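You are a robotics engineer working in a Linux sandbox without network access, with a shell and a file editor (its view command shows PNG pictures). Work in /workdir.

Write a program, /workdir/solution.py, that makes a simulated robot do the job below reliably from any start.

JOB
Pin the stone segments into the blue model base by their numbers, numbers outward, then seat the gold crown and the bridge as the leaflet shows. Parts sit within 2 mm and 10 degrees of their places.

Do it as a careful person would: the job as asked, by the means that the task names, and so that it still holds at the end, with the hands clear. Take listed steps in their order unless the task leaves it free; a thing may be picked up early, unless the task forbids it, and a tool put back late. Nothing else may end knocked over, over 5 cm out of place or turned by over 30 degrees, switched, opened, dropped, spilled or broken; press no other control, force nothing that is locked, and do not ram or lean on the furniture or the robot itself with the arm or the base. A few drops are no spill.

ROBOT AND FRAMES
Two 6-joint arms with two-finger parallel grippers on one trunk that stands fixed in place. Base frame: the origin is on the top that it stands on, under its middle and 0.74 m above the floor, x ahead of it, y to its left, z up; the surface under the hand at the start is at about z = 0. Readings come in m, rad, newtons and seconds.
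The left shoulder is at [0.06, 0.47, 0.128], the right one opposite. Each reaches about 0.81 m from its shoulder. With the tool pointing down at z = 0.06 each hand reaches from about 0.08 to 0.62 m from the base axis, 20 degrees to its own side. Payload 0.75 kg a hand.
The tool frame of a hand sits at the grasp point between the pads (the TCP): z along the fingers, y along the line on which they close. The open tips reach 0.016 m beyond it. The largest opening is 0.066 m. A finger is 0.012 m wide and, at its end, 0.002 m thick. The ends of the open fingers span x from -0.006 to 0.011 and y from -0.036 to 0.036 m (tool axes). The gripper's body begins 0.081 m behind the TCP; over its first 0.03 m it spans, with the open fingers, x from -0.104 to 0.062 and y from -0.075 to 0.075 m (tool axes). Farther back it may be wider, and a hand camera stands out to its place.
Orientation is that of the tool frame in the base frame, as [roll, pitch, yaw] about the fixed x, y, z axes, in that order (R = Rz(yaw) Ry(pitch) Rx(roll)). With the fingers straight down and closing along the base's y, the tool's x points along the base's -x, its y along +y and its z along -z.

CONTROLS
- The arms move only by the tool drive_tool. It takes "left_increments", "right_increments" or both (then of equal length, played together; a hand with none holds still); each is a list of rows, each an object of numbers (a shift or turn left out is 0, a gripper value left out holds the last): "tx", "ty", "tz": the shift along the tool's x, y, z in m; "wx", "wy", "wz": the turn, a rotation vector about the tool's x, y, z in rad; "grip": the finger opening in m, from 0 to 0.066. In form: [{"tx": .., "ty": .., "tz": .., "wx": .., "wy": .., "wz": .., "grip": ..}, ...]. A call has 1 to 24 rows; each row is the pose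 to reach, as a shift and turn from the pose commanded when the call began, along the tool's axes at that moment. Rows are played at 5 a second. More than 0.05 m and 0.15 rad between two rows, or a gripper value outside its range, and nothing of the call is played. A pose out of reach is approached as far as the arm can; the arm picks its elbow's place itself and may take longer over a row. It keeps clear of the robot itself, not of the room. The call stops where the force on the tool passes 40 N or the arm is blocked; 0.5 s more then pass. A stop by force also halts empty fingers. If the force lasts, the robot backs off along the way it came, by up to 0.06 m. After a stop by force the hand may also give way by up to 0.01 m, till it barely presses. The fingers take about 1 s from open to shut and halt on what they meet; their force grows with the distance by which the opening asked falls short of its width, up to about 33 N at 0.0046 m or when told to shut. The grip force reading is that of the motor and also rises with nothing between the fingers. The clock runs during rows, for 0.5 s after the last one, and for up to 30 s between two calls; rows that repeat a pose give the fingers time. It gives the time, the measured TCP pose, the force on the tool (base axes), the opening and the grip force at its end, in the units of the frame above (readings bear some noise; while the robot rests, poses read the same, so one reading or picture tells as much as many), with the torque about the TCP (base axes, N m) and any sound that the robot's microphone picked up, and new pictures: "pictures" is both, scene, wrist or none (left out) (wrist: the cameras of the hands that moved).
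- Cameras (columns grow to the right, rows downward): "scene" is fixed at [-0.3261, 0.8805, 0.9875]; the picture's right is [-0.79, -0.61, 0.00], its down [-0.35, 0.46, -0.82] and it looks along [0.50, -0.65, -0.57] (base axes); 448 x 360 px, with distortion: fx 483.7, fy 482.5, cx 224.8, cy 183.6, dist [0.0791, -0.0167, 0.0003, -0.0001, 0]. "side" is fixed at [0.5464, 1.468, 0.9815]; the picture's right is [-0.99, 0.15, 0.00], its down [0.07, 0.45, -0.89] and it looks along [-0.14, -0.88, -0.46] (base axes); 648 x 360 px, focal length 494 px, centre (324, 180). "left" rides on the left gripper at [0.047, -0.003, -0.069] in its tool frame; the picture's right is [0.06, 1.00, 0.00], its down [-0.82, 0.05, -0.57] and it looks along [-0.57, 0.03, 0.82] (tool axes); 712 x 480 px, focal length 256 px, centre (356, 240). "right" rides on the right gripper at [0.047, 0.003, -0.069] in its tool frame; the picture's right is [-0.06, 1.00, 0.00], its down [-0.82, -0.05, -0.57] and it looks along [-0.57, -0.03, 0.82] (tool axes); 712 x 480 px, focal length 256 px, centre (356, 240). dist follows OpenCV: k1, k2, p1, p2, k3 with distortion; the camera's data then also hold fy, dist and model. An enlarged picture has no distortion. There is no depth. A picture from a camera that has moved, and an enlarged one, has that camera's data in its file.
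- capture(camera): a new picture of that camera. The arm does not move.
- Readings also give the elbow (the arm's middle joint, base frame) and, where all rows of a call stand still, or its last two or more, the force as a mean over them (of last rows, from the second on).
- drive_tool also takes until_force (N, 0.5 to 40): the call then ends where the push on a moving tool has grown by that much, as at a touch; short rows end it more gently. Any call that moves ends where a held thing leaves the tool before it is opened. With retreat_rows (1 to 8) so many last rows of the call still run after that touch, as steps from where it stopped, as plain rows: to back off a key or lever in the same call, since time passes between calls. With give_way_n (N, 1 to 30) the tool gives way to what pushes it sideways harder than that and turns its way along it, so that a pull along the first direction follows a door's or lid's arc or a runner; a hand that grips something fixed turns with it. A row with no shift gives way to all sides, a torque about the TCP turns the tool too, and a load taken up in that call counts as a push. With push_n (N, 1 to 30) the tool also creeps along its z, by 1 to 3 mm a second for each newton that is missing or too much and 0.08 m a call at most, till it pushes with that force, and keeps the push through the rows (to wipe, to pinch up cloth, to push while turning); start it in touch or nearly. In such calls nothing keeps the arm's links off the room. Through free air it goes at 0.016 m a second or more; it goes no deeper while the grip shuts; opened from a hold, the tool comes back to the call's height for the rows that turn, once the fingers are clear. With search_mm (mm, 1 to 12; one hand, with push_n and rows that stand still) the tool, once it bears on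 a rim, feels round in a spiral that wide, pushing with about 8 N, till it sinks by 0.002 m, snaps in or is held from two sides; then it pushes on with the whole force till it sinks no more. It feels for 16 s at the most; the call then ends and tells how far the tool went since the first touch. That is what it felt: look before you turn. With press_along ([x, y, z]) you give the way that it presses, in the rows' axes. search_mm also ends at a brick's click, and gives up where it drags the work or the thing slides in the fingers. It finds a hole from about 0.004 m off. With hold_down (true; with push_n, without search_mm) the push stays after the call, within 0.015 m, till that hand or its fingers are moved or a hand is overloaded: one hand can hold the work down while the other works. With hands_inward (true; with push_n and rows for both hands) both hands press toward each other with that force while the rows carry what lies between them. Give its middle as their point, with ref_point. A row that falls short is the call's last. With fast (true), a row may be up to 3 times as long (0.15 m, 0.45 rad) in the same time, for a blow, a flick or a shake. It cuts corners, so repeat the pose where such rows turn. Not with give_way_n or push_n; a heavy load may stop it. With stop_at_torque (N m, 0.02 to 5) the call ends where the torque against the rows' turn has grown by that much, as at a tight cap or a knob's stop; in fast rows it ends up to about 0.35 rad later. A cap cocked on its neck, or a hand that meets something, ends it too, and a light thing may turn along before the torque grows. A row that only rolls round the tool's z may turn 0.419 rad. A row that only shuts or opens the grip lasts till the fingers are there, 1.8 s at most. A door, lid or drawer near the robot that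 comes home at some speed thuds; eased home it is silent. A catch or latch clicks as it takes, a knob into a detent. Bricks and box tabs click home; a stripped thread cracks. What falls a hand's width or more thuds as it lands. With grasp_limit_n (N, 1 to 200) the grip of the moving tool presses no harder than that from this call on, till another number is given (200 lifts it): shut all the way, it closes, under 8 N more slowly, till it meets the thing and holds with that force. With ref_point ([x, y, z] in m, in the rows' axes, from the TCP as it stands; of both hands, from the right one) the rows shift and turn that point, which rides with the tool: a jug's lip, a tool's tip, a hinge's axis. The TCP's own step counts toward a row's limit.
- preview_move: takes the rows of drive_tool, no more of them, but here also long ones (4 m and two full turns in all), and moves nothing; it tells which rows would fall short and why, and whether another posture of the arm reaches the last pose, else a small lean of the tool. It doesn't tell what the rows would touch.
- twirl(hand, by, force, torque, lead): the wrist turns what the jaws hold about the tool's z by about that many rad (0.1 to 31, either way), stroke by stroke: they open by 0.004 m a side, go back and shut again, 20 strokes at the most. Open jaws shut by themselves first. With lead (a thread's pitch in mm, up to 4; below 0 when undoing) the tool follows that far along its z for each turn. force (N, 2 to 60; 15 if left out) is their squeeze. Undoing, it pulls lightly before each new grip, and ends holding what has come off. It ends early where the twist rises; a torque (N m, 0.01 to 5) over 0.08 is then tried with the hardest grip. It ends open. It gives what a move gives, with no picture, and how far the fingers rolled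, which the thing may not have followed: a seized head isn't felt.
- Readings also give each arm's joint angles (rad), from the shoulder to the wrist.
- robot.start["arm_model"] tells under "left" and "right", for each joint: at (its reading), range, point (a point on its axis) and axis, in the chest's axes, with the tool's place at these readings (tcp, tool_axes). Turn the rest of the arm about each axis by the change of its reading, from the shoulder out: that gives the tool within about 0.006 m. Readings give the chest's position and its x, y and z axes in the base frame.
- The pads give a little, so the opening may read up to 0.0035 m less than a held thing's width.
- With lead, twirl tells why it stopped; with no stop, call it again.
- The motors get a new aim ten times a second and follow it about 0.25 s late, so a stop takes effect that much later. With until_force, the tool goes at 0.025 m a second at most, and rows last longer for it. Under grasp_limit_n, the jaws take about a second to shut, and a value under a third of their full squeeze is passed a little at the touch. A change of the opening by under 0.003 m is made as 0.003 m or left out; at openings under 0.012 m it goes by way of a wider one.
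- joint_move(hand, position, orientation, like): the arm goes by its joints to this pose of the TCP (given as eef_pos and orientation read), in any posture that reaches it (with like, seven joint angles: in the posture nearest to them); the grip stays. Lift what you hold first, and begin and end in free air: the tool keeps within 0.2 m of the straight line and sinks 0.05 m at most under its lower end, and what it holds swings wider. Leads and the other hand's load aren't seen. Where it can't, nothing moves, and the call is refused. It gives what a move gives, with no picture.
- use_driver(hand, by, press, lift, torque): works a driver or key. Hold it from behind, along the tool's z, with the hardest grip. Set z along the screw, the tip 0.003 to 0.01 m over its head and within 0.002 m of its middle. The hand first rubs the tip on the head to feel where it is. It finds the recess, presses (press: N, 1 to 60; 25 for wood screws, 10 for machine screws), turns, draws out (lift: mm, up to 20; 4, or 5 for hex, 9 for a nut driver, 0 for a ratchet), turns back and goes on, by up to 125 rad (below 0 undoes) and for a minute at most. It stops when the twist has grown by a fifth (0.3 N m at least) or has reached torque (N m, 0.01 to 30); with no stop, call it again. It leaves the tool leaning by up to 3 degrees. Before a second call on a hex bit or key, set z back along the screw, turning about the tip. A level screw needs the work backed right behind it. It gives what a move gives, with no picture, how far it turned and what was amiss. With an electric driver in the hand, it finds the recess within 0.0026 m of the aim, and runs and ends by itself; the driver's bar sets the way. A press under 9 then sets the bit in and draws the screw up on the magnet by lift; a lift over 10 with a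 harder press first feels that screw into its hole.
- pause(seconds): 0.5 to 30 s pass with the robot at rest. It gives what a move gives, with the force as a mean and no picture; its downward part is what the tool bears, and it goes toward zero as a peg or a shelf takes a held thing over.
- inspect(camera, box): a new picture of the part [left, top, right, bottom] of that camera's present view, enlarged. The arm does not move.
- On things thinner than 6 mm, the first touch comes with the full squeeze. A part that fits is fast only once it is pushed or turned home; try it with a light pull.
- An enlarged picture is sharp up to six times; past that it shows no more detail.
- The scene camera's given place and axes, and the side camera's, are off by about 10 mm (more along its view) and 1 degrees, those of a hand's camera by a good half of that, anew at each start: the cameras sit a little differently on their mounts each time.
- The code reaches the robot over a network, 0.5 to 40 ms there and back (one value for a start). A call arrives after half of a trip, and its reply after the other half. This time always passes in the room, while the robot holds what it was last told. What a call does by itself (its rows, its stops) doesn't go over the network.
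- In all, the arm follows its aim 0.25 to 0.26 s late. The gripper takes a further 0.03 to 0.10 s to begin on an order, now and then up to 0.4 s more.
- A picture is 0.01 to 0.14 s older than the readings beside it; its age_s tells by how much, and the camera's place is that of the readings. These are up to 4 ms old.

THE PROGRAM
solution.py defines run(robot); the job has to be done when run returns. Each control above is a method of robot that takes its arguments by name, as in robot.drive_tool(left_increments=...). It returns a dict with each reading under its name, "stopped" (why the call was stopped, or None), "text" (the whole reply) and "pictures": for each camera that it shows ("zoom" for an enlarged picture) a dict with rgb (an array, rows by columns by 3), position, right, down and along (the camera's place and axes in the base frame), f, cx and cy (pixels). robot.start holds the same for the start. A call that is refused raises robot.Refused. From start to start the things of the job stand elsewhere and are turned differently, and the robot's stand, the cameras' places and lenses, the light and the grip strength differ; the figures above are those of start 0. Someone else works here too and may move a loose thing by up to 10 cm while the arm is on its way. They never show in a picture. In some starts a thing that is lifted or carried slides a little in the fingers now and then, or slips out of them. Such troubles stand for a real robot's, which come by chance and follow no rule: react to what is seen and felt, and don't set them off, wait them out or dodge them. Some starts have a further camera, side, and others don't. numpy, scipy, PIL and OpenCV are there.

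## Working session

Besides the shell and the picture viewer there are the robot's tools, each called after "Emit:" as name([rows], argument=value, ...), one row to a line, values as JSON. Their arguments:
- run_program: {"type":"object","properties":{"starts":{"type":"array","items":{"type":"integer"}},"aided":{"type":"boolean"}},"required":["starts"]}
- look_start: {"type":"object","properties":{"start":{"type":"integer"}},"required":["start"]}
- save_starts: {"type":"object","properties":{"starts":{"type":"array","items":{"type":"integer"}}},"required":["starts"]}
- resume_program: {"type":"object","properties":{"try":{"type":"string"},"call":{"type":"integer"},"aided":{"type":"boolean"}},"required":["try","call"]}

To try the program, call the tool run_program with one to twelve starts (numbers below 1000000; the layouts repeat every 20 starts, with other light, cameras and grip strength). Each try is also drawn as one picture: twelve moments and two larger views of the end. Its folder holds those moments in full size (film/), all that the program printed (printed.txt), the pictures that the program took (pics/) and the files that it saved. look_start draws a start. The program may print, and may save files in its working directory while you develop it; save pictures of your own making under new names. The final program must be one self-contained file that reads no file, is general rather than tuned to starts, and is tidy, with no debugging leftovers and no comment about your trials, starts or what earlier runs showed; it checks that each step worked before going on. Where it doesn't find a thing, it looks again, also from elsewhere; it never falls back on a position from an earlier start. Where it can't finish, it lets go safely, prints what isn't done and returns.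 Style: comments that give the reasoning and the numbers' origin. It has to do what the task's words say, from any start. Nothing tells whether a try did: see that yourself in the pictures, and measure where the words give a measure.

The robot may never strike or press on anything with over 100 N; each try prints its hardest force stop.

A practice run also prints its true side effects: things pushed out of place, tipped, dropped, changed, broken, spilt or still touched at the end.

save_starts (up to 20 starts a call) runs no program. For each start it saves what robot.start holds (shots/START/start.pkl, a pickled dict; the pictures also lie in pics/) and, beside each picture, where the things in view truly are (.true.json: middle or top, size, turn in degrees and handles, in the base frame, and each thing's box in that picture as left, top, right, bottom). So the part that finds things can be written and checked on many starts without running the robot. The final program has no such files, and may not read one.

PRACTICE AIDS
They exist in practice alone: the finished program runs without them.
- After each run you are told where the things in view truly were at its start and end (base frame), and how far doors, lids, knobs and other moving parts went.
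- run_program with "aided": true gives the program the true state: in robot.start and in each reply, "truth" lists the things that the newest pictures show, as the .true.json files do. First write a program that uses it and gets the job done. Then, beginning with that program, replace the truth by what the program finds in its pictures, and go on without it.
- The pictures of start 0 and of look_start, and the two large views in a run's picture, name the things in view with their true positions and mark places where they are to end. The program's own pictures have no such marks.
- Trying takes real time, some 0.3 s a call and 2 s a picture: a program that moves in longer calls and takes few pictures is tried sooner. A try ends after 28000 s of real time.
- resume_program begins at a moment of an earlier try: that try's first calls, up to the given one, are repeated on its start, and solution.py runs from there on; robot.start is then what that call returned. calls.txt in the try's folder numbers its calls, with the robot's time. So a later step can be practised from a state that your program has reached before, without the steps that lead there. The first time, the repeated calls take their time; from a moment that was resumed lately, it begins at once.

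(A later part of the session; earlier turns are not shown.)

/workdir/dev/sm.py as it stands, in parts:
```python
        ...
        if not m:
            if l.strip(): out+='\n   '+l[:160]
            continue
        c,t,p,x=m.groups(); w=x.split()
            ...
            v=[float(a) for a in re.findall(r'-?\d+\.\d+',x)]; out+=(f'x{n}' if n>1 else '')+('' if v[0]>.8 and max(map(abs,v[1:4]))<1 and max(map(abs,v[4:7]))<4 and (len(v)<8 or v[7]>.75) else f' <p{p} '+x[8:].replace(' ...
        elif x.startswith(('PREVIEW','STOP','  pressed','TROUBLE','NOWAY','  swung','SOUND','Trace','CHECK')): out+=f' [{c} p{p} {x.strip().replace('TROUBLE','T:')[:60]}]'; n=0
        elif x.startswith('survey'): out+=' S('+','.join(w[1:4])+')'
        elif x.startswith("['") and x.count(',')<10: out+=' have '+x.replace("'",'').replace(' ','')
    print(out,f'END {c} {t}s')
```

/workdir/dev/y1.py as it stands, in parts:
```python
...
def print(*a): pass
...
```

Emit:
run_program(starts=[0,1,2,3], aided=true)

```text
start 0: the program ran to its end; ended at 1056 s after 728 calls; force stops 0; side effects: none; picture: runs/024_start0/film.png
truly, at the start (base frame, m): blue model base middle [0.337, -0.216, 0.015], turned 28.0 degrees; molar segment middle [0.186, -0.31, 0.004], turned 135.0 degrees; crown die middle [0.149, -0.121, 0.005], turned -75.0 degrees; three-tooth segment middle [0.143, 0.006, 0.018], turned -173.0 degrees; left incisor segment middle [0.226, -0.14, 0.018], turned 178.0 degrees; right incisor segment middle [0.224, -0.262, 0.018], turned -103.0 degrees; canine segment middle [0.359, -0.405, 0.018], turned -76.0 degrees; premolar die middle [0.282, 0.071, 0.003], turned -34.0 degrees; gap segment middle [0.412, -0.336, 0.005], turned 123.0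 degrees; bridge die middle [0.226, 0.036, 0.005], turned 141.0 degrees; porcelain bridge middle [0.365, -0.029, 0.026], turned -91.0 degrees; incisal pin middle [0.44, 0.512, 0.049], turned -90.0 degrees; green upper model middle [0.343, 0.505, 0.014], turned -90.0 degrees; post rack middle [0.439, 0.56, 0.012], turned -90.0 degrees; leaflet middle [0.608, 0.375, 0.133], turned -90.0 degrees; articulator frame middle [0.307, 0.375, 0.011], turned -90.0 degrees
truly, at the end (base frame, m): blue model base middle [0.337, -0.216, 0.015], turned 28.0 degrees; molar segment middle [0.306, -0.215, 0.036], turned -59.0 degrees; crown die middle [0.312, -0.223, 0.035], turned -51.0 degrees; three-tooth segment middle [0.324, -0.234, 0.037], turned -34.0 degrees; left incisor segment middle [0.34, -0.239, 0.037], turned 7.0 degrees; right incisor segment middle [0.353, -0.232, 0.037], turned 48.0 degrees; canine segment middle [0.359, -0.219, 0.037], turned 86.0 degrees; premolar die middle [0.359, -0.208, 0.035], turned 98.0 degrees; gap segment middle [0.357, -0.199, 0.032], turned 107.0 degrees; bridge die middle [0.353, -0.19, 0.035], turned 114.0 degrees; porcelain bridge middle [0.356, -0.198, 0.05], turned 107.0 degrees; die rack middle [0.268, -0.394, 0.009], turned -90.0 degrees; incisal pin middle [0.44, 0.512, 0.049], turned -90.0 degrees; green upper model middle [0.343, 0.505, 0.014], turned -90.0 degrees; die rack middle [0.269, -0.035, 0.009], turned -90.0 degrees; post rack middle [0.439, 0.56, 0.012], turned -90.0 degrees
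11 checked; 4 troubles

start 1: the program ran to its end; ended at 892 s after 641 calls; force stops 0; side effects: none; picture: runs/024_start1/film.png
truly, at the start (base frame, m): blue model base middle [0.31, -0.181, 0.015], turned -90.0 degrees; molar segment middle [0.186, -0.358, 0.004], turned -98.0 degrees; crown die middle [0.377, -0.39, 0.005], turned -29.0 degrees; three-tooth segment middle [0.129, -0.013, 0.018], turned -119.0 degrees; left incisor segment middle [0.214, -0.184, 0.018], turned -83.0 degrees; right incisor segment middle [0.159, -0.252, 0.018], turned -80.0 degrees; canine segment middle [0.197, -0.458, 0.018], turned 8.0 degrees; premolar die middle [0.312, -0.09, 0.003], turned -8.0 degrees; gap segment middle [0.189, -0.305, 0.005], turned -70.0 degrees; bridge die middle [0.199, -0.045, 0.005], turned 159.0 degrees; porcelain bridge middle [0.373, -0.072, 0.026], turned -81.0 degrees; incisal pin middle [0.44, 0.512, 0.049], turned -90.0 degrees; green upper model middle [0.343, 0.505, 0.014], turned -90.0 degrees; post rack middle [0.439, 0.56, 0.012], turned -90.0 degrees; die rack middle [0.269, -0.395, 0.009], turned -90.0 degrees; articulator frame middle [0.307, 0.375, 0.011], turned -90.0 degrees
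truly, at the end (base frame, m): blue model base middle [0.31, -0.181, 0.015], turned -90.0 degrees; molar segment middle [0.326, -0.155, 0.036], turned -179.0 degrees; crown die middle [0.316, -0.156, 0.035], turned -170.0 degrees; three-tooth segment middle [0.3, -0.161, 0.037], turned -154.0 degrees; left incisor segment middle [0.288, -0.173, 0.037], turned -113.0 degrees; right incisor segment middle [0.288, -0.188, 0.037], turned -71.0 degrees; canine segment middle [0.297, -0.199, 0.037], turned -34.0 degrees; premolar die middle [0.307, -0.204, 0.035], turned -22.0 degrees; gap segment middle [0.315, -0.206, 0.032], turned -12.0 degrees; bridge die middle [0.325, -0.208, 0.035], turned -5.0 degrees; porcelain bridge middle [0.317, -0.206, 0.05], turned -12.0 degrees; die rack middle [0.268, -0.396, 0.009], turned -89.0 degrees; incisal pin middle [0.44, 0.512, 0.049], turned -90.0 degrees; leaflet middle [0.541, -0.283, 0.133], turned -85.0 degrees; green upper model middle [0.343, 0.505, 0.014], turned -90.0 degrees; post rack middle [0.439, 0.56, 0.012], turned -90.0 degrees
11 checked; 0 troubles

start 2: the program ran to its end; ended at 1422 s after 964 calls; force stops 0; side effects: dm die5 is still touched; picture: runs/024_start2/film.png
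truly, at the start (base frame, m): blue model base middle [0.317, -0.273, 0.015], turned -98.0 degrees; molar segment middle [0.197, -0.326, 0.004], turned 171.0 degrees; crown die middle [0.342, -0.399, 0.005], turned 41.0 degrees; three-tooth segment middle [0.292, -0.011, 0.011], turned -63.0 degrees; left incisor segment middle [0.205, -0.291, 0.018], turned -55.0 degrees; right incisor segment middle [0.138, -0.275, 0.018], turned -175.0 degrees; canine segment middle [0.39, -0.398, 0.018], turned -146.0 degrees; premolar die middle [0.085, -0.111, 0.003], turned 60.0 degrees; gap segment middle [0.081, -0.34, 0.005], turned 79.0 degrees; bridge die middle [0.224, -0.206, 0.005], turned 164.0 degrees; gold crown middle [0.338, -0.033, 0.026], turned -79.0 degrees; porcelain bridge middle [0.348, -0.081, 0.026], turned -79.0 degrees; incisal pin middle [0.44, 0.462, 0.049], turned -90.0 degrees; green upper model middle [0.343, 0.455, 0.014], turned -90.0 degrees; post rack middle [0.439, 0.51, 0.012], turned -90.0 degrees; white mounting plate middle [0.349, 0.55, 0.015], turned -90.0 degrees
truly, at the end (base frame, m): blue model base middle [0.318, -0.274, 0.015], turned -99.0 degrees; molar segment middle [0.199, -0.418, 0.004], turned 157.0 degrees; crown die middle [0.328, -0.249, 0.035], turned -178.0 degrees; three-tooth segment middle [0.312, -0.253, 0.037], turned -162.0 degrees; left incisor segment middle [0.298, -0.263, 0.037], turned -123.0 degrees; right incisor segment middle [0.011, -0.105, 0.069], turned -89.0 degrees; canine segment middle [0.39, -0.398, 0.018], turned -146.0 degrees; premolar die middle [0.085, -0.111, 0.003], turned 60.0 degrees; gap segment middle [0.081, -0.34, 0.005], turned 79.0 degrees; bridge die middle [0.224, -0.206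, 0.005], turned 164.0 degrees; porcelain bridge middle [0.349, -0.082, 0.026], turned -79.0 degrees; incisal pin middle [0.44, 0.462, 0.049], turned -90.0 degrees; green upper model middle [0.343, 0.455, 0.014], turned -90.0 degrees; post rack middle [0.439, 0.51, 0.012], turned -90.0 degrees; white mounting plate middle [0.349, 0.55, 0.015], turned -90.0 degrees; black mounting plate middle [0.249, 0.45, 0.006], turned -90.0 degrees
3 checked; 40 troubles

start 3: the program ran to its end; ended at 1359 s after 970 calls; force stops 0; side effects: none; picture: runs/024_start3/film.png
truly, at the start (base frame, m): blue model base middle [0.352, -0.197, 0.015], turned 164.0 degrees; molar segment middle [0.231, -0.299, 0.024], turned -86.0 degrees; crown die middle [0.205, -0.179, 0.005], turned -35.0 degrees; three-tooth segment middle [0.252, -0.088, 0.018], turned 140.0 degrees; left incisor segment middle [0.066, -0.119, 0.007], turned -52.0 degrees; right incisor segment middle [0.424, -0.306, 0.018], turned 119.0 degrees; canine segment middle [0.172, -0.304, 0.018], turned -22.0 degrees; premolar die middle [0.446, -0.012, 0.003], turned -3.0 degrees; gap segment middle [0.397, -0.421, 0.005], turned 138.0 degrees; bridge die middle [0.164, -0.189, 0.005], turned -53.0 degrees; porcelain bridge middle [0.359, -0.033, 0.026], turned -86.0 degrees; incisal pin middle [0.44, 0.512, 0.049], turned -90.0 degrees; green upper model middle [0.343, 0.505, 0.014], turned -90.0 degrees; post rack middle [0.439, 0.56, 0.012], turned -90.0 degrees; articulator frame middle [0.307, 0.375, 0.011], turned -90.0 degrees; leaflet middle [0.608, 0.375, 0.133], turned -90.0 degrees
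truly, at the end (base frame, m): blue model base middle [0.352, -0.197, 0.015], turned 163.0 degrees; molar segment middle [0.373, -0.22, 0.036], turned 77.0 degrees; crown die middle [0.374, -0.21, 0.035], turned 84.0 degrees; three-tooth segment middle [0.374, -0.193, 0.037], turned 101.0 degrees; left incisor segment middle [0.366, -0.179, 0.037], turned 141.0 degrees; right incisor segment middle [0.352, -0.174, 0.037], turned -177.0 degrees; canine segment middle [0.339, -0.179, 0.037], turned -141.0 degrees; premolar die middle [0.331, -0.188, 0.035], turned -127.0 degrees; gap segment middle [0.326, -0.195, 0.032], turned -118.0 degrees; bridge die middle [0.322, -0.204, 0.035], turned -111.0 degrees; gold crown middle [0.374, -0.21, 0.05], turned -96.0 degrees; porcelain bridge middle [0.327, -0.196, 0.05], turned -118.0 degrees; die rack middle [0.234, -0.333, 0.009], turned -86.0 degrees; incisal pin middle [0.44, 0.512, 0.049], turned -90.0 degrees; green upper model middle [0.343, 0.505, 0.014], turned -90.0 degrees; post rack middle [0.439, 0.56, 0.012], turned -90.0 degrees
11 checked; 7 troubles
```

```bash
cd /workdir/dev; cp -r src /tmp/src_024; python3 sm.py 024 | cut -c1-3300
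```

```text
024_start0: S(2,1,10) have [1,3,4,5,6,7,8,9,bridge,crown] |1@108 T4.6/89~2/1 B1.4/55 |2@159 [159 p45 T: it has not been found] S(2,1,1) |2@181 R5.4/55x3 B0.9/11 |3@242 B0.0/0 |4@271 B0.9/11 |5@303 B0.9/11 |6@334 B0.8/0 |7@363 T12.4/115 [375 p107 T: there is no way to take it to its place] S(2,1,0) have [1,2,3,4,5,6,8,9,bridge,crown] |7@391 [391 p112 T: there is no way to take it to its place] S(2,1,0) have [1,2,3,4,5,6,8,9,bridge,crown] [411 p117 T: it has been set down for a new grip] S(2,1,1) |7@434 R7.3/41 B1.8/11 |8@487 T8.8/89~2/0 R5.6/55x4 B1.0/11 |9@572 R5.6/55x3 B0.8/0 |crown@633 B3.2/0 |bridge@664 B0.7/0 |final@692 END 725 1049s
024_start1: S(2,1,10) |1@109 R4.9/55x3 B0.5/0 |2@168 R5.5/47 B0.9/11 [221 p66 swung 0.79 (-0.0 -0.0 -0.0 | -0.2 0.2 0.2)] |3@228 B0.0/0 [242 p72 swung 0.75 (-0.0 0.0 0.0 | -0.0 0.2 -0.1)] |4@258 B0.9/11 |5@287 B0.9/0 |6@314 B0.9/11 |7@341 R7.4/55x5~2/1 B1.8/11 <p124 7 m0.83 (0.2 0.2 1.0|-1.9 -1.4 -0.1) 0.94> |8@414 R5.6/55 B1.0/11 |9@466 T8.4/77 R5.1/47 B0.8/0 |crown@540 B2.4/0 |bridge@573 B0.7/0x2 |final@603 <p184 2 m0.96 (0.1 0.5 1.2|-1.9 0.8 -1.1) 0.9> END 638 886s
024_start2: S(2,1,10) |1@108 B1.9/55 [110 p32 PREVIEW right hand would fall short: row 23, 24 (row 23: the] [111 p32 PREVIEW right hand would fall short: row 23, 24 (row 23: the] [112 p32 PREVIEW right hand would fall short: row 23, 24 (row 23: the] [113 p32 PREVIEW right hand would fall short: row 24 (row 24: the arm] [113 p32 NOWAY there is no clear way] R6.5/54 [118 p33 T: something is no longer in its place] S(2,1,1) |1@142 T4.6/90 [144 p40 PREVIEW right hand would fall short: row 24 (row 24: the arm] [145 p40 PREVIEW right hand would fall short: row 24 (row 24: the arm] [146 p40 PREVIEW right hand would fall short: row 24 (row 24: the arm] [147 p40 PREVIEW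 right hand would fall short: row 24 (row 24: the arm] [147 p40 NOWAY there is no clear way] T4.6/89 [153 p41 STOP [ 0.34 -0.4   2.72  0.03  0.84 -0.83] [ 0.35 -0.48  2.6] [153 p41 T: a row fell short] S(2,1,1) |1@177 T4.6/90 [179 p48 PREVIEW right hand would fall short: row 24 (row 24: the arm] [180 p48 PREVIEW right hand would fall short: row 24 (row 24: the arm] [181 p48 PREVIEW right hand would fall short: row 24 (row 24: the arm] [182 p48 PREVIEW right hand would fall short: row 24 (row 24: the arm] [182 p48 NOWAY there is no clear way] T4.6/89 [188 p49 STOP [ 0.34 -0.41  2.71  0.03  0.84 -0.83] [ 0.37 -0.48  2.6] [188 p49 T: a row fell short] S(2,1,1) |1@212 T4.8/89 [218 p57 STOP [ 0.35 -0.42  2.7   0.02  0.85 -0.83] [ 0.38 -0.48  2.6] [218 p57 T: a row fell short] [228 p59 STOP [ 1.14  0.58  0.65 -0.12  1.8   1.23] [ 1.12  0.6   0.7] [228 p59 T: a row fell short] S(2,1,1) |1@251 T4.6/89 [257 p67 STOP [ 0.36 -0.43  2.71  0.03  0.84 -0.83] [ 0.37 -0.48  2.6] [257 p67 T: a row fell short] S(2,1,1) |1@281 T4.8/89 [287 p75 STOP [ 0.36 -0.43  2.7   0.03  0.85 -0.83] [ 0.38 -0.49  2.6] [287 p75 T: a row fell short] S(2,1,1) |1@311 T4.6/89 [317 p83 STOP [ 0.38 -0.44  2.7   0.01  0.85 -0.81] [ 0.37 -0.49  2.6] [317 p83 T: a row fell short] [327 p85 STOP [ 1.17  0.61  0.57 -0.13  1.84  0.98] [ 1.12  0.62  0.6] [327 p85 T: a row fell short] [333 p86 STOP [0.64 0.34 1.06 0.06 1.79 0.47] [0.62 0.41 1.07 0.04 1.] [333 p86 T: a row fell short] S(2,1,1) |2@356 B1.5/55 [373 p95 STOP [ 0.52  0.56  1.38  0.36  2.   -2.68] [ 0.49  0.63  1.4] [373 p95 T: a row fell short] [382 p97 STOP [ 1.22  0.54  0.67 -0.13  1.81  0.71] [ 1.17  0.64  0.6] [382 p97 T: a row fell short] [393 p100 STOP [1.21 0.19 1.28 0.12 1.66 1.46] [1.18 0.27 1.3  0.13 1.] [393 p100 T: a row fell short] S(2,1,0) have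 [1,3,4,5,6,7,8,9,bridge,crown] [412 p105 STOP [-0.09  0.02  2.3  -0.59  0.55 -1.88] [-0.11  0.03  2.3] [412 p105 T: a row fell short] S(1,1,0) have [1,3,4,5,6,7,8,9,bridge,crown] [433 p110 T: it has been set down for a new grip] S(2,1,1) |2@457 B1.5/55x3 |3@506 T4.1/78~3/0 B0.9/48 [548 p134 swung 0.8 (0.0 0.0 0.0 | 0.2 -0.1 -0.0)] [572 p140 swung 0.78 (-0.0 -0.0 0.1 | -0.0 0.1 0.0)] [585 p140 STOP [ 1.03 -0.2   2.65 -1.73  0.49  2.21] [ 1.04 -0.15  2.6] [585 p140 T: a row fell short] S(1,1,0) have [1,2,4,5,6,7,8,9,bridge,crown] |3@601 B1.2/48 [663 p155 T: it does not go in] S(1,1,0) have [1,2,4,5,6,7,8,9,bridge,crown] [684 p160 T: it has been set down for a new grip] S(2,1,1) |3@707 B0.8/48 [724 p170 swung 0.79 (-0.2 0.3 -0.8 | -0.4 0.4 -0.8)] [755 p178 swung 0.78 (-0.3 0.1 -0.7 | -0.7 4.7 0.1)] [781 p182 swung 0.77 
     File "solution.py", line 2389, in work
       return self.assemble()
              ~~~~~~~~~~~~~^^
     File "solution.py", line 2338, in assemble
       self.scout.explore(0.5 * np.sin(2.4 * sum(self.troubles.values())), handler.held)
       ~~~~~~~~~~~~~~~~~~^^^^^^^^^^^^^^^^^^^^^^^^^^^^^^^^^^^^^^^^^^^^^^^^^^^^^^^^^^^^^^^
     File "solution.py", line 1981, in explore
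       self.survey(views)
       ~~~~~~~~~~~^^^^^^^
     File "solution.py", line 1888, in survey
       scene.wall = min(find_wall(views), SHOULDER[1] - FOOT_RADIUS)
                        ~~~~~~~~~^^^^^^^
     File "solution.py", line 1226, in find_wall
       return sides[thin[-1] + 40 if len(thin) else 0] + 3 * MM
              ~~~~~^^^^^^^^^^^^^^^^^^^^^^^^^^^^^^^^^^^
   IndexError: index 0 is out of bounds for axis 0 with size 0 [964 p227 T: !!Traceback (most recent call last):]
     File "solution.py", line 2389, in work
       return self.assemble()
              ~~~~~~~~~~~~~^^
     File "solution.py", line 2338, in assemble
       self.scout.explore(0.5 * np.sin(2.4 * sum(self.troubles.values())), handler.held)
       ~~~~~~~~~~~~~~~~~~^^^^^^^^^^^^^^^^^^^^^^^^^^^^^^^^^^^^^^^^^^^^^^^^^^^^^^^^^^^^^^^
     File "solution.py", line 1981, in explore
       self.survey(views)
       ~~~~~~~~~~~^^^^^^^
     File "solution.py", line 1888, in survey
       scene.wall = min(find_wall(views), SHOULDER[1] - FOOT_RADIUS)
                        ~~~~~~~~~^^^^^^^
     File "solution.py", line 1226, in find_wall
       return sides[thin[-1] + 40 if len(thin) else 0] + 3 * MM
              ~~~~~^^^^^^^^^^^^^^^^^^^^^^^^^^^^^^^^^^^
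   IndexError: index 0 is out of bounds for axis 0 with size 0 [964 p227 T: !!Traceback (most recent call last):]
     File "solution.py", line 2389, in work
       return self.assemble()
              ~~~~~~~~~~~~~^^
     File "solution.py", line 2338, in assemble
       self.scout.explore(0.5 * np.sin(2.4 * sum(self.troubles.values())), handler.held)
       ~~~~~~~~~~~~~~~~~~^^^^^^^^^^^^^^^^^^^^^^^^^^^^^^^^^^^^^^^^^^^^^^^^^^^^^^^^^^^^^^^
     File "solution.py", line 1981, in explore
       self.survey(views)
       ~~~~~~~~~~~^^^^^^^
     File "solution.py", line 1888, in survey
       scene.wall = min(find_wall(views), SHOULDER[1] - FOOT_RADIUS)
                        ~~~~~~~~~^^^^^^^
     File "solution.py", line 1226, in find_wall
       return sides[thin[-1] + 40 if len(thin) else 0] + 3 * MM
              ~~~~~^^^^^^^^^^^^^^^^^^^^^^^^^^^^^^^^^^^
   IndexError: index 0 is out of bounds for axis 0 with size 0 [964 p227 T: !!Traceback (most recent call last):]
     File "solution.py", line 2389, in work
       return self.assemble()
              ~~~~~~~~~~~~~^^
     File "solution.py", line 2338, in assemble
       self.scout.explore(0.5 * np.sin(2.4 * sum(self.troubles.values())), handler.held)
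       ~~~~~~~~~~~~~~~~~~^^^^^^^^^^^^^^^^^^^^^^^^^^^^^^^^^^^^^^^^^^^^^^^^^^^^^^^^^^^^^^^
     File "solution.py", line 1981, in explore
       self.survey(views)
       ~~~~~~~~~~~^^^^^^^
     File "solution.py", line 1888, in survey
       scene.wall = min(find_wall(views), SHOULDER[1] - FOOT_RADIUS)
                        ~~~~~~~~~^^^^^^^
     File "solution.py", line 1226, in find_wall
       return sides[thin[-1] + 40 if len(thin) else 0] + 3 * MM
              ~~~~~^^^^^^^^^^^^^^^^^^^^^^^^^^^^^^^^^^^
   IndexError: index 0 is out of bounds for axis 0 with size 0 [964 p227 T: !!Traceback (most recent call last):]
     File "solution.py", line 2389, in work
       return self.assemble()
              ~~~~~~~~~~~~~^^
     File "solution.py", line 2338, in assemble
       self.scout.explore(0.5 * np.sin(2.4 * sum(self.troubles.values())), handler.held)
       ~~~~~~~~~~~~~~~~~~^^^^^^^^^^^^^^^^^^^^^^^^^^^^^^^^^^^^^^^^^^^^^^^^^^^^^^^^^^^^^^^
     File "solution.py", line 1981, in explore
       self.survey(views)
       ~~~~~~~~~~~^^^^^^^
     File "solution.py", line 1888, in survey
       scene.wall = min(find_wall(views), SHOULDER[1] - FOOT_RADIUS)
                        ~~~~~~~~~^^^^^^^
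     File "solution.py", line 1226, in find_wall
       return sides[thin[-1] + 40 if len(thin) else 0] + 3 * MM
              ~~~~~^^^^^^^^^^^^^^^^^^^^^^^^^^^^^^^^^^^
   IndexError: index 0 is out of bounds for axis 0 with size 0 [964 p227 T: !!Traceback (most recent call last):]
     File "solution.py", line 2389, in work
       return self.assemble()
              ~~~~~~~~~~~~~^^
     File "solution.py", line 2338, in assemble
       self.scout.explore(0.5 * np.sin(2.4 * sum(self.troubles.values())), handler.held)
       ~~~~~~~~~~~~~~~~~~^^^^^^^^^^^^^^^^^^^^^^^^^^^^^^^^^^^^^^^^^^^^^^^^^^^^^^^^^^^^^^^
     File "solution.py", line 1981, in explore
       self.survey(views)
       ~~~~~~~~~~~^^^^^^^
     File "solution.py", line 1888, in survey
       scene.wall = min(find_wall(views), SHOULDER[1] - FOOT_RADIUS)
                        ~~~~~~~~~^^^^^^^
     File "solution.py", line 1226, in find_wall
       return sides[thin[-1] + 40 if len(thin) else 0] + 3 * MM
              ~~~~~^^^^^^^^^^^^^^^^^^^^^^^^^^^^^^^^^^^
   IndexError: index 0 is out of bounds for axis 0 with size 0 [964 p227 T: !!Traceback (most recent call last):]
     File "solution.py", line 2389, in work
       return self.assemble()
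              ~~~~~~~~~~~~~^^
     File "solution.py", line 2338, in assemble
       self.scout.explore(0.5 * np.sin(2.4 * sum(self.troubles.values())), handler.held)
       ~~~~~~~~~~~~~~~~~~^^^^^^^^^^^^^^^^^^^^^^^^^^^^^^^^^^^^^^^^^^^^^^^^^^^^^^^^^^^^^^^
     File "solution.py", line 1981, in explore
       self.survey(views)
       ~~~~~~~~~~~^^^^^^^
     File "solution.py", line 1888, in survey
       scene.wall = min(find_wall(views), SHOULDER[1] - FOOT_RADIUS)
                        ~~~~~~~~~^^^^^^^
     File "solution.py", line 1226, in find_wall
       return sides[thin[-1] + 40 if len(thin) else 0] + 3 * MM
              ~~~~~^^^^^^^^^^^^^^^^^^^^^^^^^^^^^^^^^^^
   IndexError: index 0 is out of bounds for axis 0 with size 0 [964 p227 T: !!Traceback (most recent call last):]
     File "solution.py", line 2389, in work
       return self.assemble()
              ~~~~~~~~~~~~~^^
     File "solution.py", line 2338, in assemble
       self.scout.explore(0.5 * np.sin(2.4 * sum(self.troubles.values())), handler.held)
       ~~~~~~~~~~~~~~~~~~^^^^^^^^^^^^^^^^^^^^^^^^^^^^^^^^^^^^^^^^^^^^^^^^^^^^^^^^^^^^^^^
     File "solution.py", line 1981, in explore
       self.survey(views)
       ~~~~~~~~~~~^^^^^^^
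     File "solution.py", line 1888, in survey
       scene.wall = min(find_wall(views), SHOULDER[1] - FOOT_RADIUS)
                        ~~~~~~~~~^^^^^^^
     File "solution.py", line 1226, in find_wall
       return sides[thin[-1] + 40 if len(thin) else 0] + 3 * MM
              ~~~~~^^^^^^^^^^^^^^^^^^^^^^^^^^^^^^^^^^^
   IndexError: index 0 is out of bounds for axis 0 with size 0 [964 p227 T: !!Traceback (most recent call last):]
     File "solution.py", line 2389, in work
       return self.assemble()
              ~~~~~~~~~~~~~^^
     File "solution.py", line 2338, in assemble
       self.scout.explore(0.5 * np.sin(2.4 * sum(self.troubles.values())), handler.held)
       ~~~~~~~~~~~~~~~~~~^^^^^^^^^^^^^^^^^^^^^^^^^^^^^^^^^^^^^^^^^^^^^^^^^^^^^^^^^^^^^^^
     File "solution.py", line 1981, in explore
       self.survey(views)
       ~~~~~~~~~~~^^^^^^^
     File "solution.py", line 1888, in survey
       scene.wall = min(find_wall(views), SHOULDER[1] - FOOT_RADIUS)
                        ~~~~~~~~~^^^^^^^
     File "solution.py", line 1226, in find_wall
       return sides[thin[-1] + 40 if len(thin) else 0] + 3 * MM
              ~~~~~^^^^^^^^^^^^^^^^^^^^^^^^^^^^^^^^^^^
   IndexError: index 0 is out of bounds for axis 0 with size 0 [964 p227 T: !!Traceback (most recent call last):]
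     File "solution.py", line 2389, in work
       return self.assemble()
              ~~~~~~~~~~~~~^^
     File "solution.py", line 2338, in assemble
       self.scout.explore(0.5 * np.sin(2.4 * sum(self.troubles.values())), handler.held)
       ~~~~~~~~~~~~~~~~~~^^^^^^^^^^^^^^^^^^^^^^^^^^^^^^^^^^^^^^^^^^^^^^^^^^^^^^^^^^^^^^^
     File "solution.py", line 1981, in explore
       self.survey(views)
       ~~~~~~~~~~~^^^^^^^
     File "solution.py", line 1888, in survey
       scene.wall = min(find_wall(views), SHOULDER[1] - FOOT_RADIUS)
                        ~~~~~~~~~^^^^^^^
     File "solution.py", line 1226, in find_wall
       return sides[thin[-1] + 40 if len(thin) else 0] + 3 * MM
              ~~~~~^^^^^^^^^^^^^^^^^^^^^^^^^^^^^^^^^^^
   IndexError: index 0 is out of bounds for axis 0 with size 0 [964 p227 T: !!Traceback (most recent call last):]
     File "solution.py", line 2389, in work
       return self.assemble()
              ~~~~~~~~~~~~~^^
     File "solution.py", line 2338, in assemble
       self.scout.explore(0.5 * np.sin(2.4 * sum(self.troubles.values())), handler.held)
       ~~~~~~~~~~~~~~~~~~^^^^^^^^^^^^^^^^^^^^^^^^^^^^^^^^^^^^^^^^^^^^^^^^^^^^^^^^^^^^^^^
     File "solution.py", line 1981, in explore
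       self.survey(views)
       ~~~~~~~~~~~^^^^^^^
     File "solution.py", line 1888, in survey
       scene.wall = min(find_wall(views), SHOULDER[1] - FOOT_RADIUS)
                        ~~~~~~~~~^^^^^^^
     File "solution.py", line 1226, in find_wall
       return sides[thin[-1] + 40 if len(thin) else 0] + 3 * MM
              ~~~~~^^^^^^^^^^^^^^^^^^^^^^^^^^^^^^^^^^^
   IndexError: index 0 is out of bounds for axis 0 with size 0 [964 p227 T: !!Traceback (most recent call last):]
     File "solution.py", line 2389, in work
       return self.assemble()
              ~~~~~~~~~~~~~^^
     File "solution.py", line 2338, in assemble
       self.scout.explore(0.5 * np.sin(2.4 * sum(self.troubles.values())), handler.held)
       ~~~~~~~~~~~~~~~~~~^^^^^^^^^^^^^^^^^^^^^^^^^^^^^^^^^^^^^^^^^^^^^^^^^^^^^^^^^^^^^^^
     File "solution.py", line 1981, in explore
       self.survey(views)
       ~~~~~~~~~~~^^^^^^^
     File "solution.py", line 1888, in survey
       scene.wall = min(find_wall(views), SHOULDER[1] - FOOT_RADIUS)
                        ~~~~~~~~~^^^^^^^
     File "solution.py", line 1226, in find_wall
       return sides[thin[-1] + 40 if len(thin) else 0] + 3 * MM
              ~~~~~^^^^^^^^^^^^^^^^^^^^^^^^^^^^^^^^^^^
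   IndexError: index 0 is out of bounds for axis 0 with size 0 [964 p227 T: !!Traceback (most recent call last):]
     File "solution.py", line 2389, in work
       return self.assemble()
              ~~~~~~~~~~~~~^^
     File "solution.py", line 2338, in assemble
       self.scout.explore(0.5 * np.sin(2.4 * sum(self.troubles.values())), handler.held)
       ~~~~~~~~~~~~~~~~~~^^^^^^^^^^^^^^^^^^^^^^^^^^^^^^^^^^^^^^^^^^^^^^^^^^^^^^^^^^^^^^^
     File "solution.py", line 1981, in explore
       self.survey(views)
       ~~~~~~~~~~~^^^^^^^
     File "solution.py", line 1888, in survey
       scene.wall = min(find_wall(views), SHOULDER[1] - FOOT_RADIUS)
                        ~~~~~~~~~^^^^^^^
     File "solution.py", line 1226, in find_wall
       return sides[thin[-1] + 40 if len(thin) else 0] + 3 * MM
              ~~~~~^^^^^^^^^^^^^^^^^^^^^^^^^^^^^^^^^^^
   IndexError: index 0 is out of bounds for axis 0 with size 0 [964 p227 T: !!Traceback (most recent call last):]
     File "solution.py", line 2389, in work
       return self.assemble()
              ~~~~~~~~~~~~~^^
     File "solution.py", line 2338, in assemble
       self.scout.explore(0.5 * np.sin(2.4 * sum(self.troubles.values())), handler.held)
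       ~~~~~~~~~~~~~~~~~~^^^^^^^^^^^^^^^^^^^^^^^^^^^^^^^^^^^^^^^^^^^^^^^^^^^^^^^^^^^^^^^
     File "solution.py", line 1981, in explore
       self.survey(views)
       ~~~~~~~~~~~^^^^^^^
     File "solution.py", line 1888, in survey
       scene.wall = min(find_wall(views), SHOULDER[1] - FOOT_RADIUS)
                        ~~~~~~~~~^^^^^^^
     File "solution.py", line 1226, in find_wall
       return sides[thin[-1] + 40 if len(thin) else 0] + 3 * MM
              ~~~~~^^^^^^^^^^^^^^^^^^^^^^^^^^^^^^^^^^^
   IndexError: index 0 is out of bounds for axis 0 with size 0 [964 p227 T: !!Traceback (most recent call last):]
     File "solution.py", line 2389, in work
       return self.assemble()
              ~~~~~~~~~~~~~^^
     File "solution.py", line 2338, in assemble
       self.scout.explore(0.5 * np.sin(2.4 * sum(self.troubles.values())), handler.held)
       ~~~~~~~~~~~~~~~~~~^^^^^^^^^^^^^^^^^^^^^^^^^^^^^^^^^^^^^^^^^^^^^^^^^^^^^^^^^^^^^^^
     File "solution.py", line 1981, in explore
       self.survey(views)
       ~~~~~~~~~~~^^^^^^^
     File "solution.py", line 1888, in survey
       scene.wall = min(find_wall(views), SHOULDER[1] - FOOT_RADIUS)
                        ~~~~~~~~~^^^^^^^
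     File "solution.py", line 1226, in find_wall
       return sides[thin[-1] + 40 if len(thin) else 0] + 3 * MM
              ~~~~~^^^^^^^^^^^^^^^^^^^^^^^^^^^^^^^^^^^
   IndexError: index 0 is out of bounds for axis 0 with size 0 [964 p227 T: !!Traceback (most recent call last):]
     File "solution.py", line 2389, in work
       return self.assemble()
              ~~~~~~~~~~~~~^^
     File "solution.py", line 2338, in assemble
       self.scout.explore(0.5 * np.sin(2.4 * sum(self.troubles.values())), handler.held)
       ~~~~~~~~~~~~~~~~~~^^^^^^^^^^^^^^^^^^^^^^^^^^^^^^^^^^^^^^^^^^^^^^^^^^^^^^^^^^^^^^^
     File "solution.py", line 1981, in explore
       self.survey(views)
       ~~~~~~~~~~~^^^^^^^
     File "solution.py", line 1888, in survey
       scene.wall = min(find_wall(views), SHOULDER[1] - FOOT_RADIUS)
                        ~~~~~~~~~^^^^^^^
     File "solution.py", line 1226, in find_wall
       return sides[thin[-1] + 40 if len(thin) else 0] + 3 * MM
              ~~~~~^^^^^^^^^^^^^^^^^^^^^^^^^^^^^^^^^^^
   IndexError: index 0 is out of bounds for axis 0 with size 0 [964 p227 T: !!Traceback (most recent call last):]
     File "solution.py", line 2389, in work
       return self.assemble()
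              ~~~~~~~~~~~~~^^
     File "solution.py", line 2338, in assemble
       self.scout.explore(0.5 * np.sin(2.4 * sum(self.troubles.values())), handler.held)
       ~~~~~~~~~~~~~~~~~~^^^^^^^^^^^^^^^^^^^^^^^^^^^^^^^^^^^^^^^^^^^^^^^^^^^^^^^^^^^^^^^
     File "solution.py", line 1981, in explore
       self.survey(views)
       ~~~~~~~~~~~^^^^^^^
     File "solution.py", line 1888, in survey
       scene.wall = min(find_wall(views), SHOULDER[1] - FOOT_RADIUS)
                        ~~~~~~~~~^^^^^^^
     File "solution.py", line 1226, in find_wall
       return sides[thin[-1] + 40 if len(thin) else 0] + 3 * MM
              ~~~~~^^^^^^^^^^^^^^^^^^^^^^^^^^^^^^^^^^^
   IndexError: index 0 is out of bounds for axis 0 with size 0 [964 p227 T: !!Traceback (most recent call last):]
     File "solution.py", line 2389, in work
       return self.assemble()
              ~~~~~~~~~~~~~^^
     File "solution.py", line 2338, in assemble
       self.scout.explore(0.5 * np.sin(2.4 * sum(self.troubles.values())), handler.held)
       ~~~~~~~~~~~~~~~~~~^^^^^^^^^^^^^^^^^^^^^^^^^^^^^^^^^^^^^^^^^^^^^^^^^^^^^^^^^^^^^^^
     File "solution.py", line 1981, in explore
       self.survey(views)
       ~~~~~~~~~~~^^^^^^^
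     File "solution.py", line 1888, in survey
       scene.wall = min(find_wall(views), SHOULDER[1] - FOOT_RADIUS)
                        ~~~~~~~~~^^^^^^^
     File "solution.py", line 1226, in find_wall
       return sides[thin[-1] + 40 if len(thin) else 0] + 3 * MM
              ~~~~~^^^^^^^^^^^^^^^^^^^^^^^^^^^^^^^^^^^
   IndexError: index 0 is out of bounds for axis 0 with size 0 END 964 1422s
024_start3: S(2,1,10) |1@112 B0.5/0 |2@140 R5.4/55 [157 p47 STOP [-0.19 -0.07  2.72  1.04  1.1  -2.65] [-0.18 -0.14  2.7] [157 p47 T: a row fell short] S(2,1,0) have [1,3,4,5,6,7,8,9,bridge,crown] |2@173 R4.4/53 [181 p56 STOP [-0.19 -0.07  2.73  1.05  1.09 -2.65] [-0.2  -0.11  2.7] [181 p56 T: a row fell short] S(1,1,0) have [1,3,4,5,6,7,8,9,bridge,crown] [203 p61 T: it has been set down for a new grip] S(2,1,1) |2@225 R5.4/55 [246 p72 STOP [-0.23 -0.06  2.73  1.06  1.12 -2.7 ] [-0.22 -0.15  2.7] [246 p72 T: a row fell short] S(2,1,0) have [1,3,4,5,6,7,8,9,bridge,crown] |2@262 R4.5/56 [267 p79 STOP [-0.19 -0.06  2.74  1.07  1.11 -2.71] [-0.19 -0.16  2.7] [267 p79 T: a row fell short] S(1,1,0) have [1,3,4,5,6,7,8,9,bridge,crown] [288 p84 T: it has been set down for a new grip] S(2,1,1) |2@310 R5.4/55 [335 p95 STOP [-0.2  -0.06  2.72  1.03  1.14 -2.67] [-0.22 -0.11  2.7] [335 p95 T: a row fell short] S(1,1,0) have [1,3,4,5,6,7,8,9,bridge,crown] |2@352 T8.7/56 R5.6/41x2 B1.0/11 |3@424 B0.0/0x3 |4@462 T11.7/115~1/5 R5.5/41~1/0 B1.0/11 |5@544 B0.9/11 [563 p157 swung 0.89 (0.9 0.1 1.2 | 1.3 -10.2 -2.2)] [563 p157 NOWAY it has slid in the fingers] |6@580 B1.5/25 |7@610 T11.8/89 R8.0/41x3 B1.9/11 |8@697 T9.2/89 R5.9/41x3 B1.2/11 |9@780 R5.5/41x3 B0.9/11 |crown@848 B2.5/0 B3.1/1 |bridge@878 B0.7/0 |final@910 <p252 1 m0.95 (0.2 0.6 1.3|-3.1 0.2 -0.0) 0.91> [922 p253 pressed [0.9, 1.3, 9.4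] (-0.4 1.2 -0.4 | -0.3 -0.2 -0.1)] <p257 2 m0.00 (0.0 0.0 0.0|0.0 0.0 0.0) None> <p259 2 m0.00 (0.0 0.0 -0.0|0.0 0.0 0.0) None> <p279 bridge m0.00 (0.0 0.0 0.0|0.0 0.0 0.0) None> END 967 1353s
```

View /workdir/runs/024_start1/film.png

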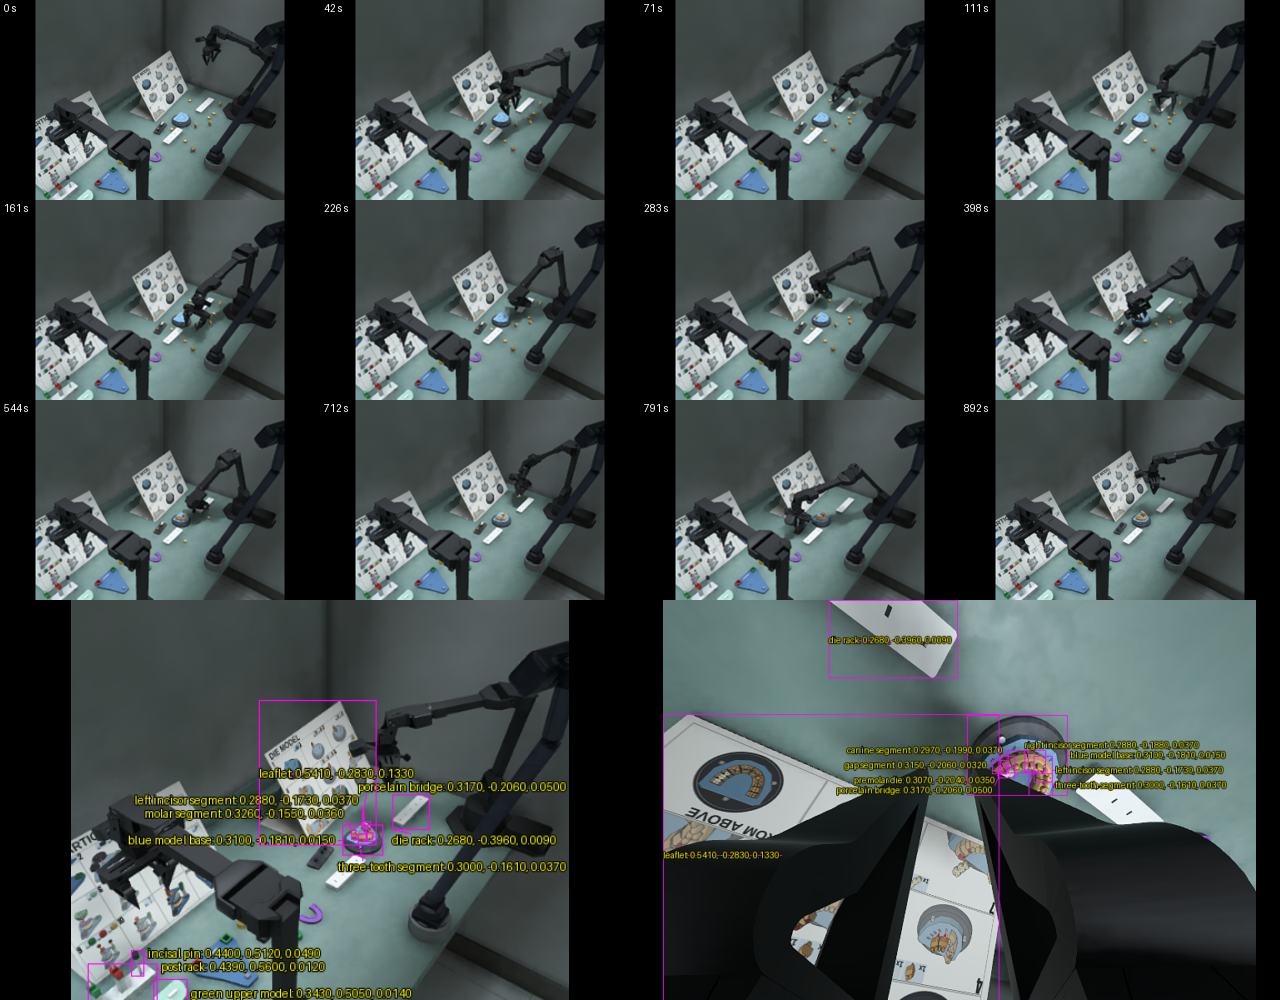

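```bash
cd /workdir/dev; python3 - <<'E'
s=open('/workdir/dev/sm.py').read()
s=s.replace("if l.strip(): out+='\\n   '+l[:160]","if l.strip() and not l.startswith(' ') and l[:60] not in out: out+=' !!'+l[:60]")
s=s.replace("        elif x.startswith(('PREVIEW','STOP','  pressed'","        elif x.startswith('PREVIEW'): out+=' pv'\n        elif x.startswith('  swung') and max(abs(float(a)) for a in re.findall(r'-?\\d+\\.\\d+',x))<1.5: out+=' sw'\n        elif x.startswith(('  pressed'")
s=s.replace("x.strip().replace('TROUBLE','T:')[:60]","x.strip().replace('TROUBLE','T:').replace('there is ','').replace('it has ','')[:48 if 'swung' in x or 'pressed' in x else 26]")
s=s.replace("x.count(',')<10: out+=' have '+x.replace(\"'\",'').replace(' ','')","x.count(',')<10: out+=' miss'+','.join(k for k in '1 2 3 4 5 6 7 8 9 crown bridge'.split() if repr(k) not in x)")
s=s.replace("print(out,","print(out[:1500],")
open('/workdir/dev/sm.py','w').write(s)
E
grep -h PREVIEW ../runs/024_start2/dev.txt | sed -n '1p;5p;$p' | cut -c1-330; grep -h STOP ../runs/024_start2/dev.txt | cut -c1-175 | sed -n '3,4p;8,30p'; awk '$1>=780' ../runs/024_start2/dev.txt | grep -v -e "  fit" -e " view" -e SNAP -e '^   ' -e "  over" -e "  in " | grep '^ ' | cut -c1-150 | head -40
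```

```text
 110  201s p32 PREVIEW right hand would fall short: row 23, 24 (row 23: the arm would meet the robot's body; short by 0.012 m and 0.0 rad; no clear posture reaches the last pose from here; it does with the tool turned by [0 [[1.41, 0.61, 1.39, 0.06, 1.86, 2.73], [0.68, -0.13, 2.17, 0.44, 1.38, 2.04], [0.17, -0.48, 2.84, 0.84, 0.
 144  247s p40 PREVIEW right hand would fall short: row 24 (row 24: the arm would meet the robot's body; short by 0.005 m and 0.0 rad; no clear posture reaches the last pose from here; it does with the tool turned by [0.105 [[0.17, -0.03, 2.38, 0.14, 1.36, -2.91], [0.25, -0.13, 1.92, -0.02, 1.35, -0.13], [0.33, -0.51, 2.68, 0.0,
 182  292s p48 PREVIEW right hand would fall short: row 24 (row 24: the arm would meet the robot's body; short by 0.005 m and 0.0 rad; no clear posture reaches the last pose from here; it does with the tool turned by [0.105 [[0.18, -0.02, 2.38, 0.14, 1.36, -2.9], [0.26, -0.3, 2.12, 0.02, 1.46, -0.11], [0.33, -0.5, 2.68, 0.0, 0.9
 218  344s p57 STOP [ 0.35 -0.42  2.7   0.02  0.85 -0.83] [ 0.38 -0.48  2.67  0.    0.98 -0.79] ["right hand out of reach, approached as far as the arm can: row 2 (row 2: the 
 228  357s p59 STOP [ 1.14  0.58  0.65 -0.12  1.8   1.23] [ 1.12  0.6   0.73 -0.09  1.76  1.24] ["right joints allow a turn about the tool's z of: [1.745, -4.189]"]
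 327  495s p85 STOP [ 1.17  0.61  0.57 -0.13  1.84  0.98] [ 1.12  0.62  0.67 -0.08  1.8   0.98] ["right joints allow a turn about the tool's z of: [1.92, -4.014]"]
 333  503s p86 STOP [0.64 0.34 1.06 0.06 1.79 0.47] [0.62 0.41 1.07 0.04 1.79 0.47] ["right joints allow a turn about the tool's z of: [2.443, -3.491]"]
 373  562s p95 STOP [ 0.52  0.56  1.38  0.36  2.   -2.68] [ 0.49  0.63  1.41  0.35  1.98 -2.69] ["right joints allow a turn about the tool's z of: [5.585, -0.349]"]
 382  574s p97 STOP [ 1.22  0.54  0.67 -0.13  1.81  0.71] [ 1.17  0.64  0.62 -0.09  1.83  0.72] ["right joints allow a turn about the tool's z of: [2.269, -3.665]"]
 393  586s p100 STOP [1.21 0.19 1.28 0.12 1.66 1.46] [1.18 0.27 1.3  0.13 1.63 1.47] ["right joints allow a turn about the tool's z of: [1.571, -4.538]"]
 412  615s p105 STOP [-0.09  0.02  2.3  -0.59  0.55 -1.88] [-0.11  0.03  2.34 -0.66  0.55 -1.81] ["right joints allow a turn about the tool's z of: [4.887, -1.222]"]
 585  862s p140 STOP [ 1.03 -0.2   2.65 -1.73  0.49  2.21] [ 1.04 -0.15  2.65 -1.74  0.49  2.28] ["right joints allow a turn about the tool's z of: [0.698, -5.236]"]
 781 1121s p182   swung 0.77 (0.1 0.0 -0.0 | 0.0 -0.3 0.2)
 781 1121s p182   seen [ 0.2 -0.4  3.4]
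 787 1132s p184   check 3 m0.88 (0.0 -0.2 -0.0 | -0.7 -0.0 0.9) 0.91
 787 1132s p184 == 4
 787 1132s p184  plan 4 cost 0.9 tilt 11 w 16 to base
 796 1146s p185  grip 15.7 of 16.2 18.1
 826 1180s p193   swung 0.97 (-1.5 -0.1 0.7 | -0.7 9.7 -1.8)
 826 1180s p193 NOWAY it has slid in the fingers
 838 1195s p197   down [0.1 0.  3.4] [1.0, -0.8, -0.6]
 839 1195s p198   seen [-0.3  0.   3.4]
 845 1203s p200   check 4 m0.97 (-0.0 -0.2 0.1 | -1.4 -0.2 -1.5) 0.89
 845 1203s p200 == 5
 845 1203s p200  plan 5 cost 0.9 tilt 11 w 16 to base
 857 1227s p201  grip 1.7 of 16.2 21.1
 857 1227s p201 TROUBLE something is no longer in its place
 876 1248s p206 survey 2 1 1 4 3 -0.624
 883 1264s p208 ['1', '2', '3', '4', '5', '6', '7', '8', '9', 'bridge', 'crown']
 883 1264s p208 == 5
 883 1264s p208  plan 5 cost 5.6 tilt 55 w 15 to rack
 894 1286s p209  grip 15.7 of 14.9 17.7
 897 1288s p211   swung 0.93 (0.2 -2.3 0.6 | -22.2 -1.8 -1.6)
 897 1288s p211 NOWAY it has slid in the fingers
 897 1288s p211  plan 5 cost 8.5 tilt 77 w 15 to table
 905 1306s p213 TROUBLE something is no longer in its place
 923 1327s p218 survey 2 1 0 4 3 -0.626
 923 1327s p218 ['1', '2', '3', '4', '6', '7', '8', '9', 'bridge', 'crown']
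 923 1327s p218 == 5
 923 1327s p218 TROUBLE it has not been found
 939 1343s p223 survey 2 1 1 5 3 -0.625
 946 1360s p225 ['1', '2', '3', '4', '5', '6', '7', '8', '9', 'bridge', 'crown']
 946 1360s p225 == 5
 946 1360s p225  plan 5 cost 6.4 tilt 34 w 15 to rack
 961 1388s p226  grip 15.4 of 14.9 19.8
 963 1390s p227 NOWAY there is no clear way
 963 1390s p227  plan 5 cost 4.0 tilt 35 w 17 to rack
 963 1390s p227 NOWAY there is no clear way
 963 1390s p227  plan 5 cost 4.0 tilt 35 w 17 to rack
 963 1390s p227 NOWAY there is no clear way
 963 1390s p227  plan 5 cost 4.0 tilt 35 w 17 to rack
 963 1390s p227 NOWAY there is no clear way
```

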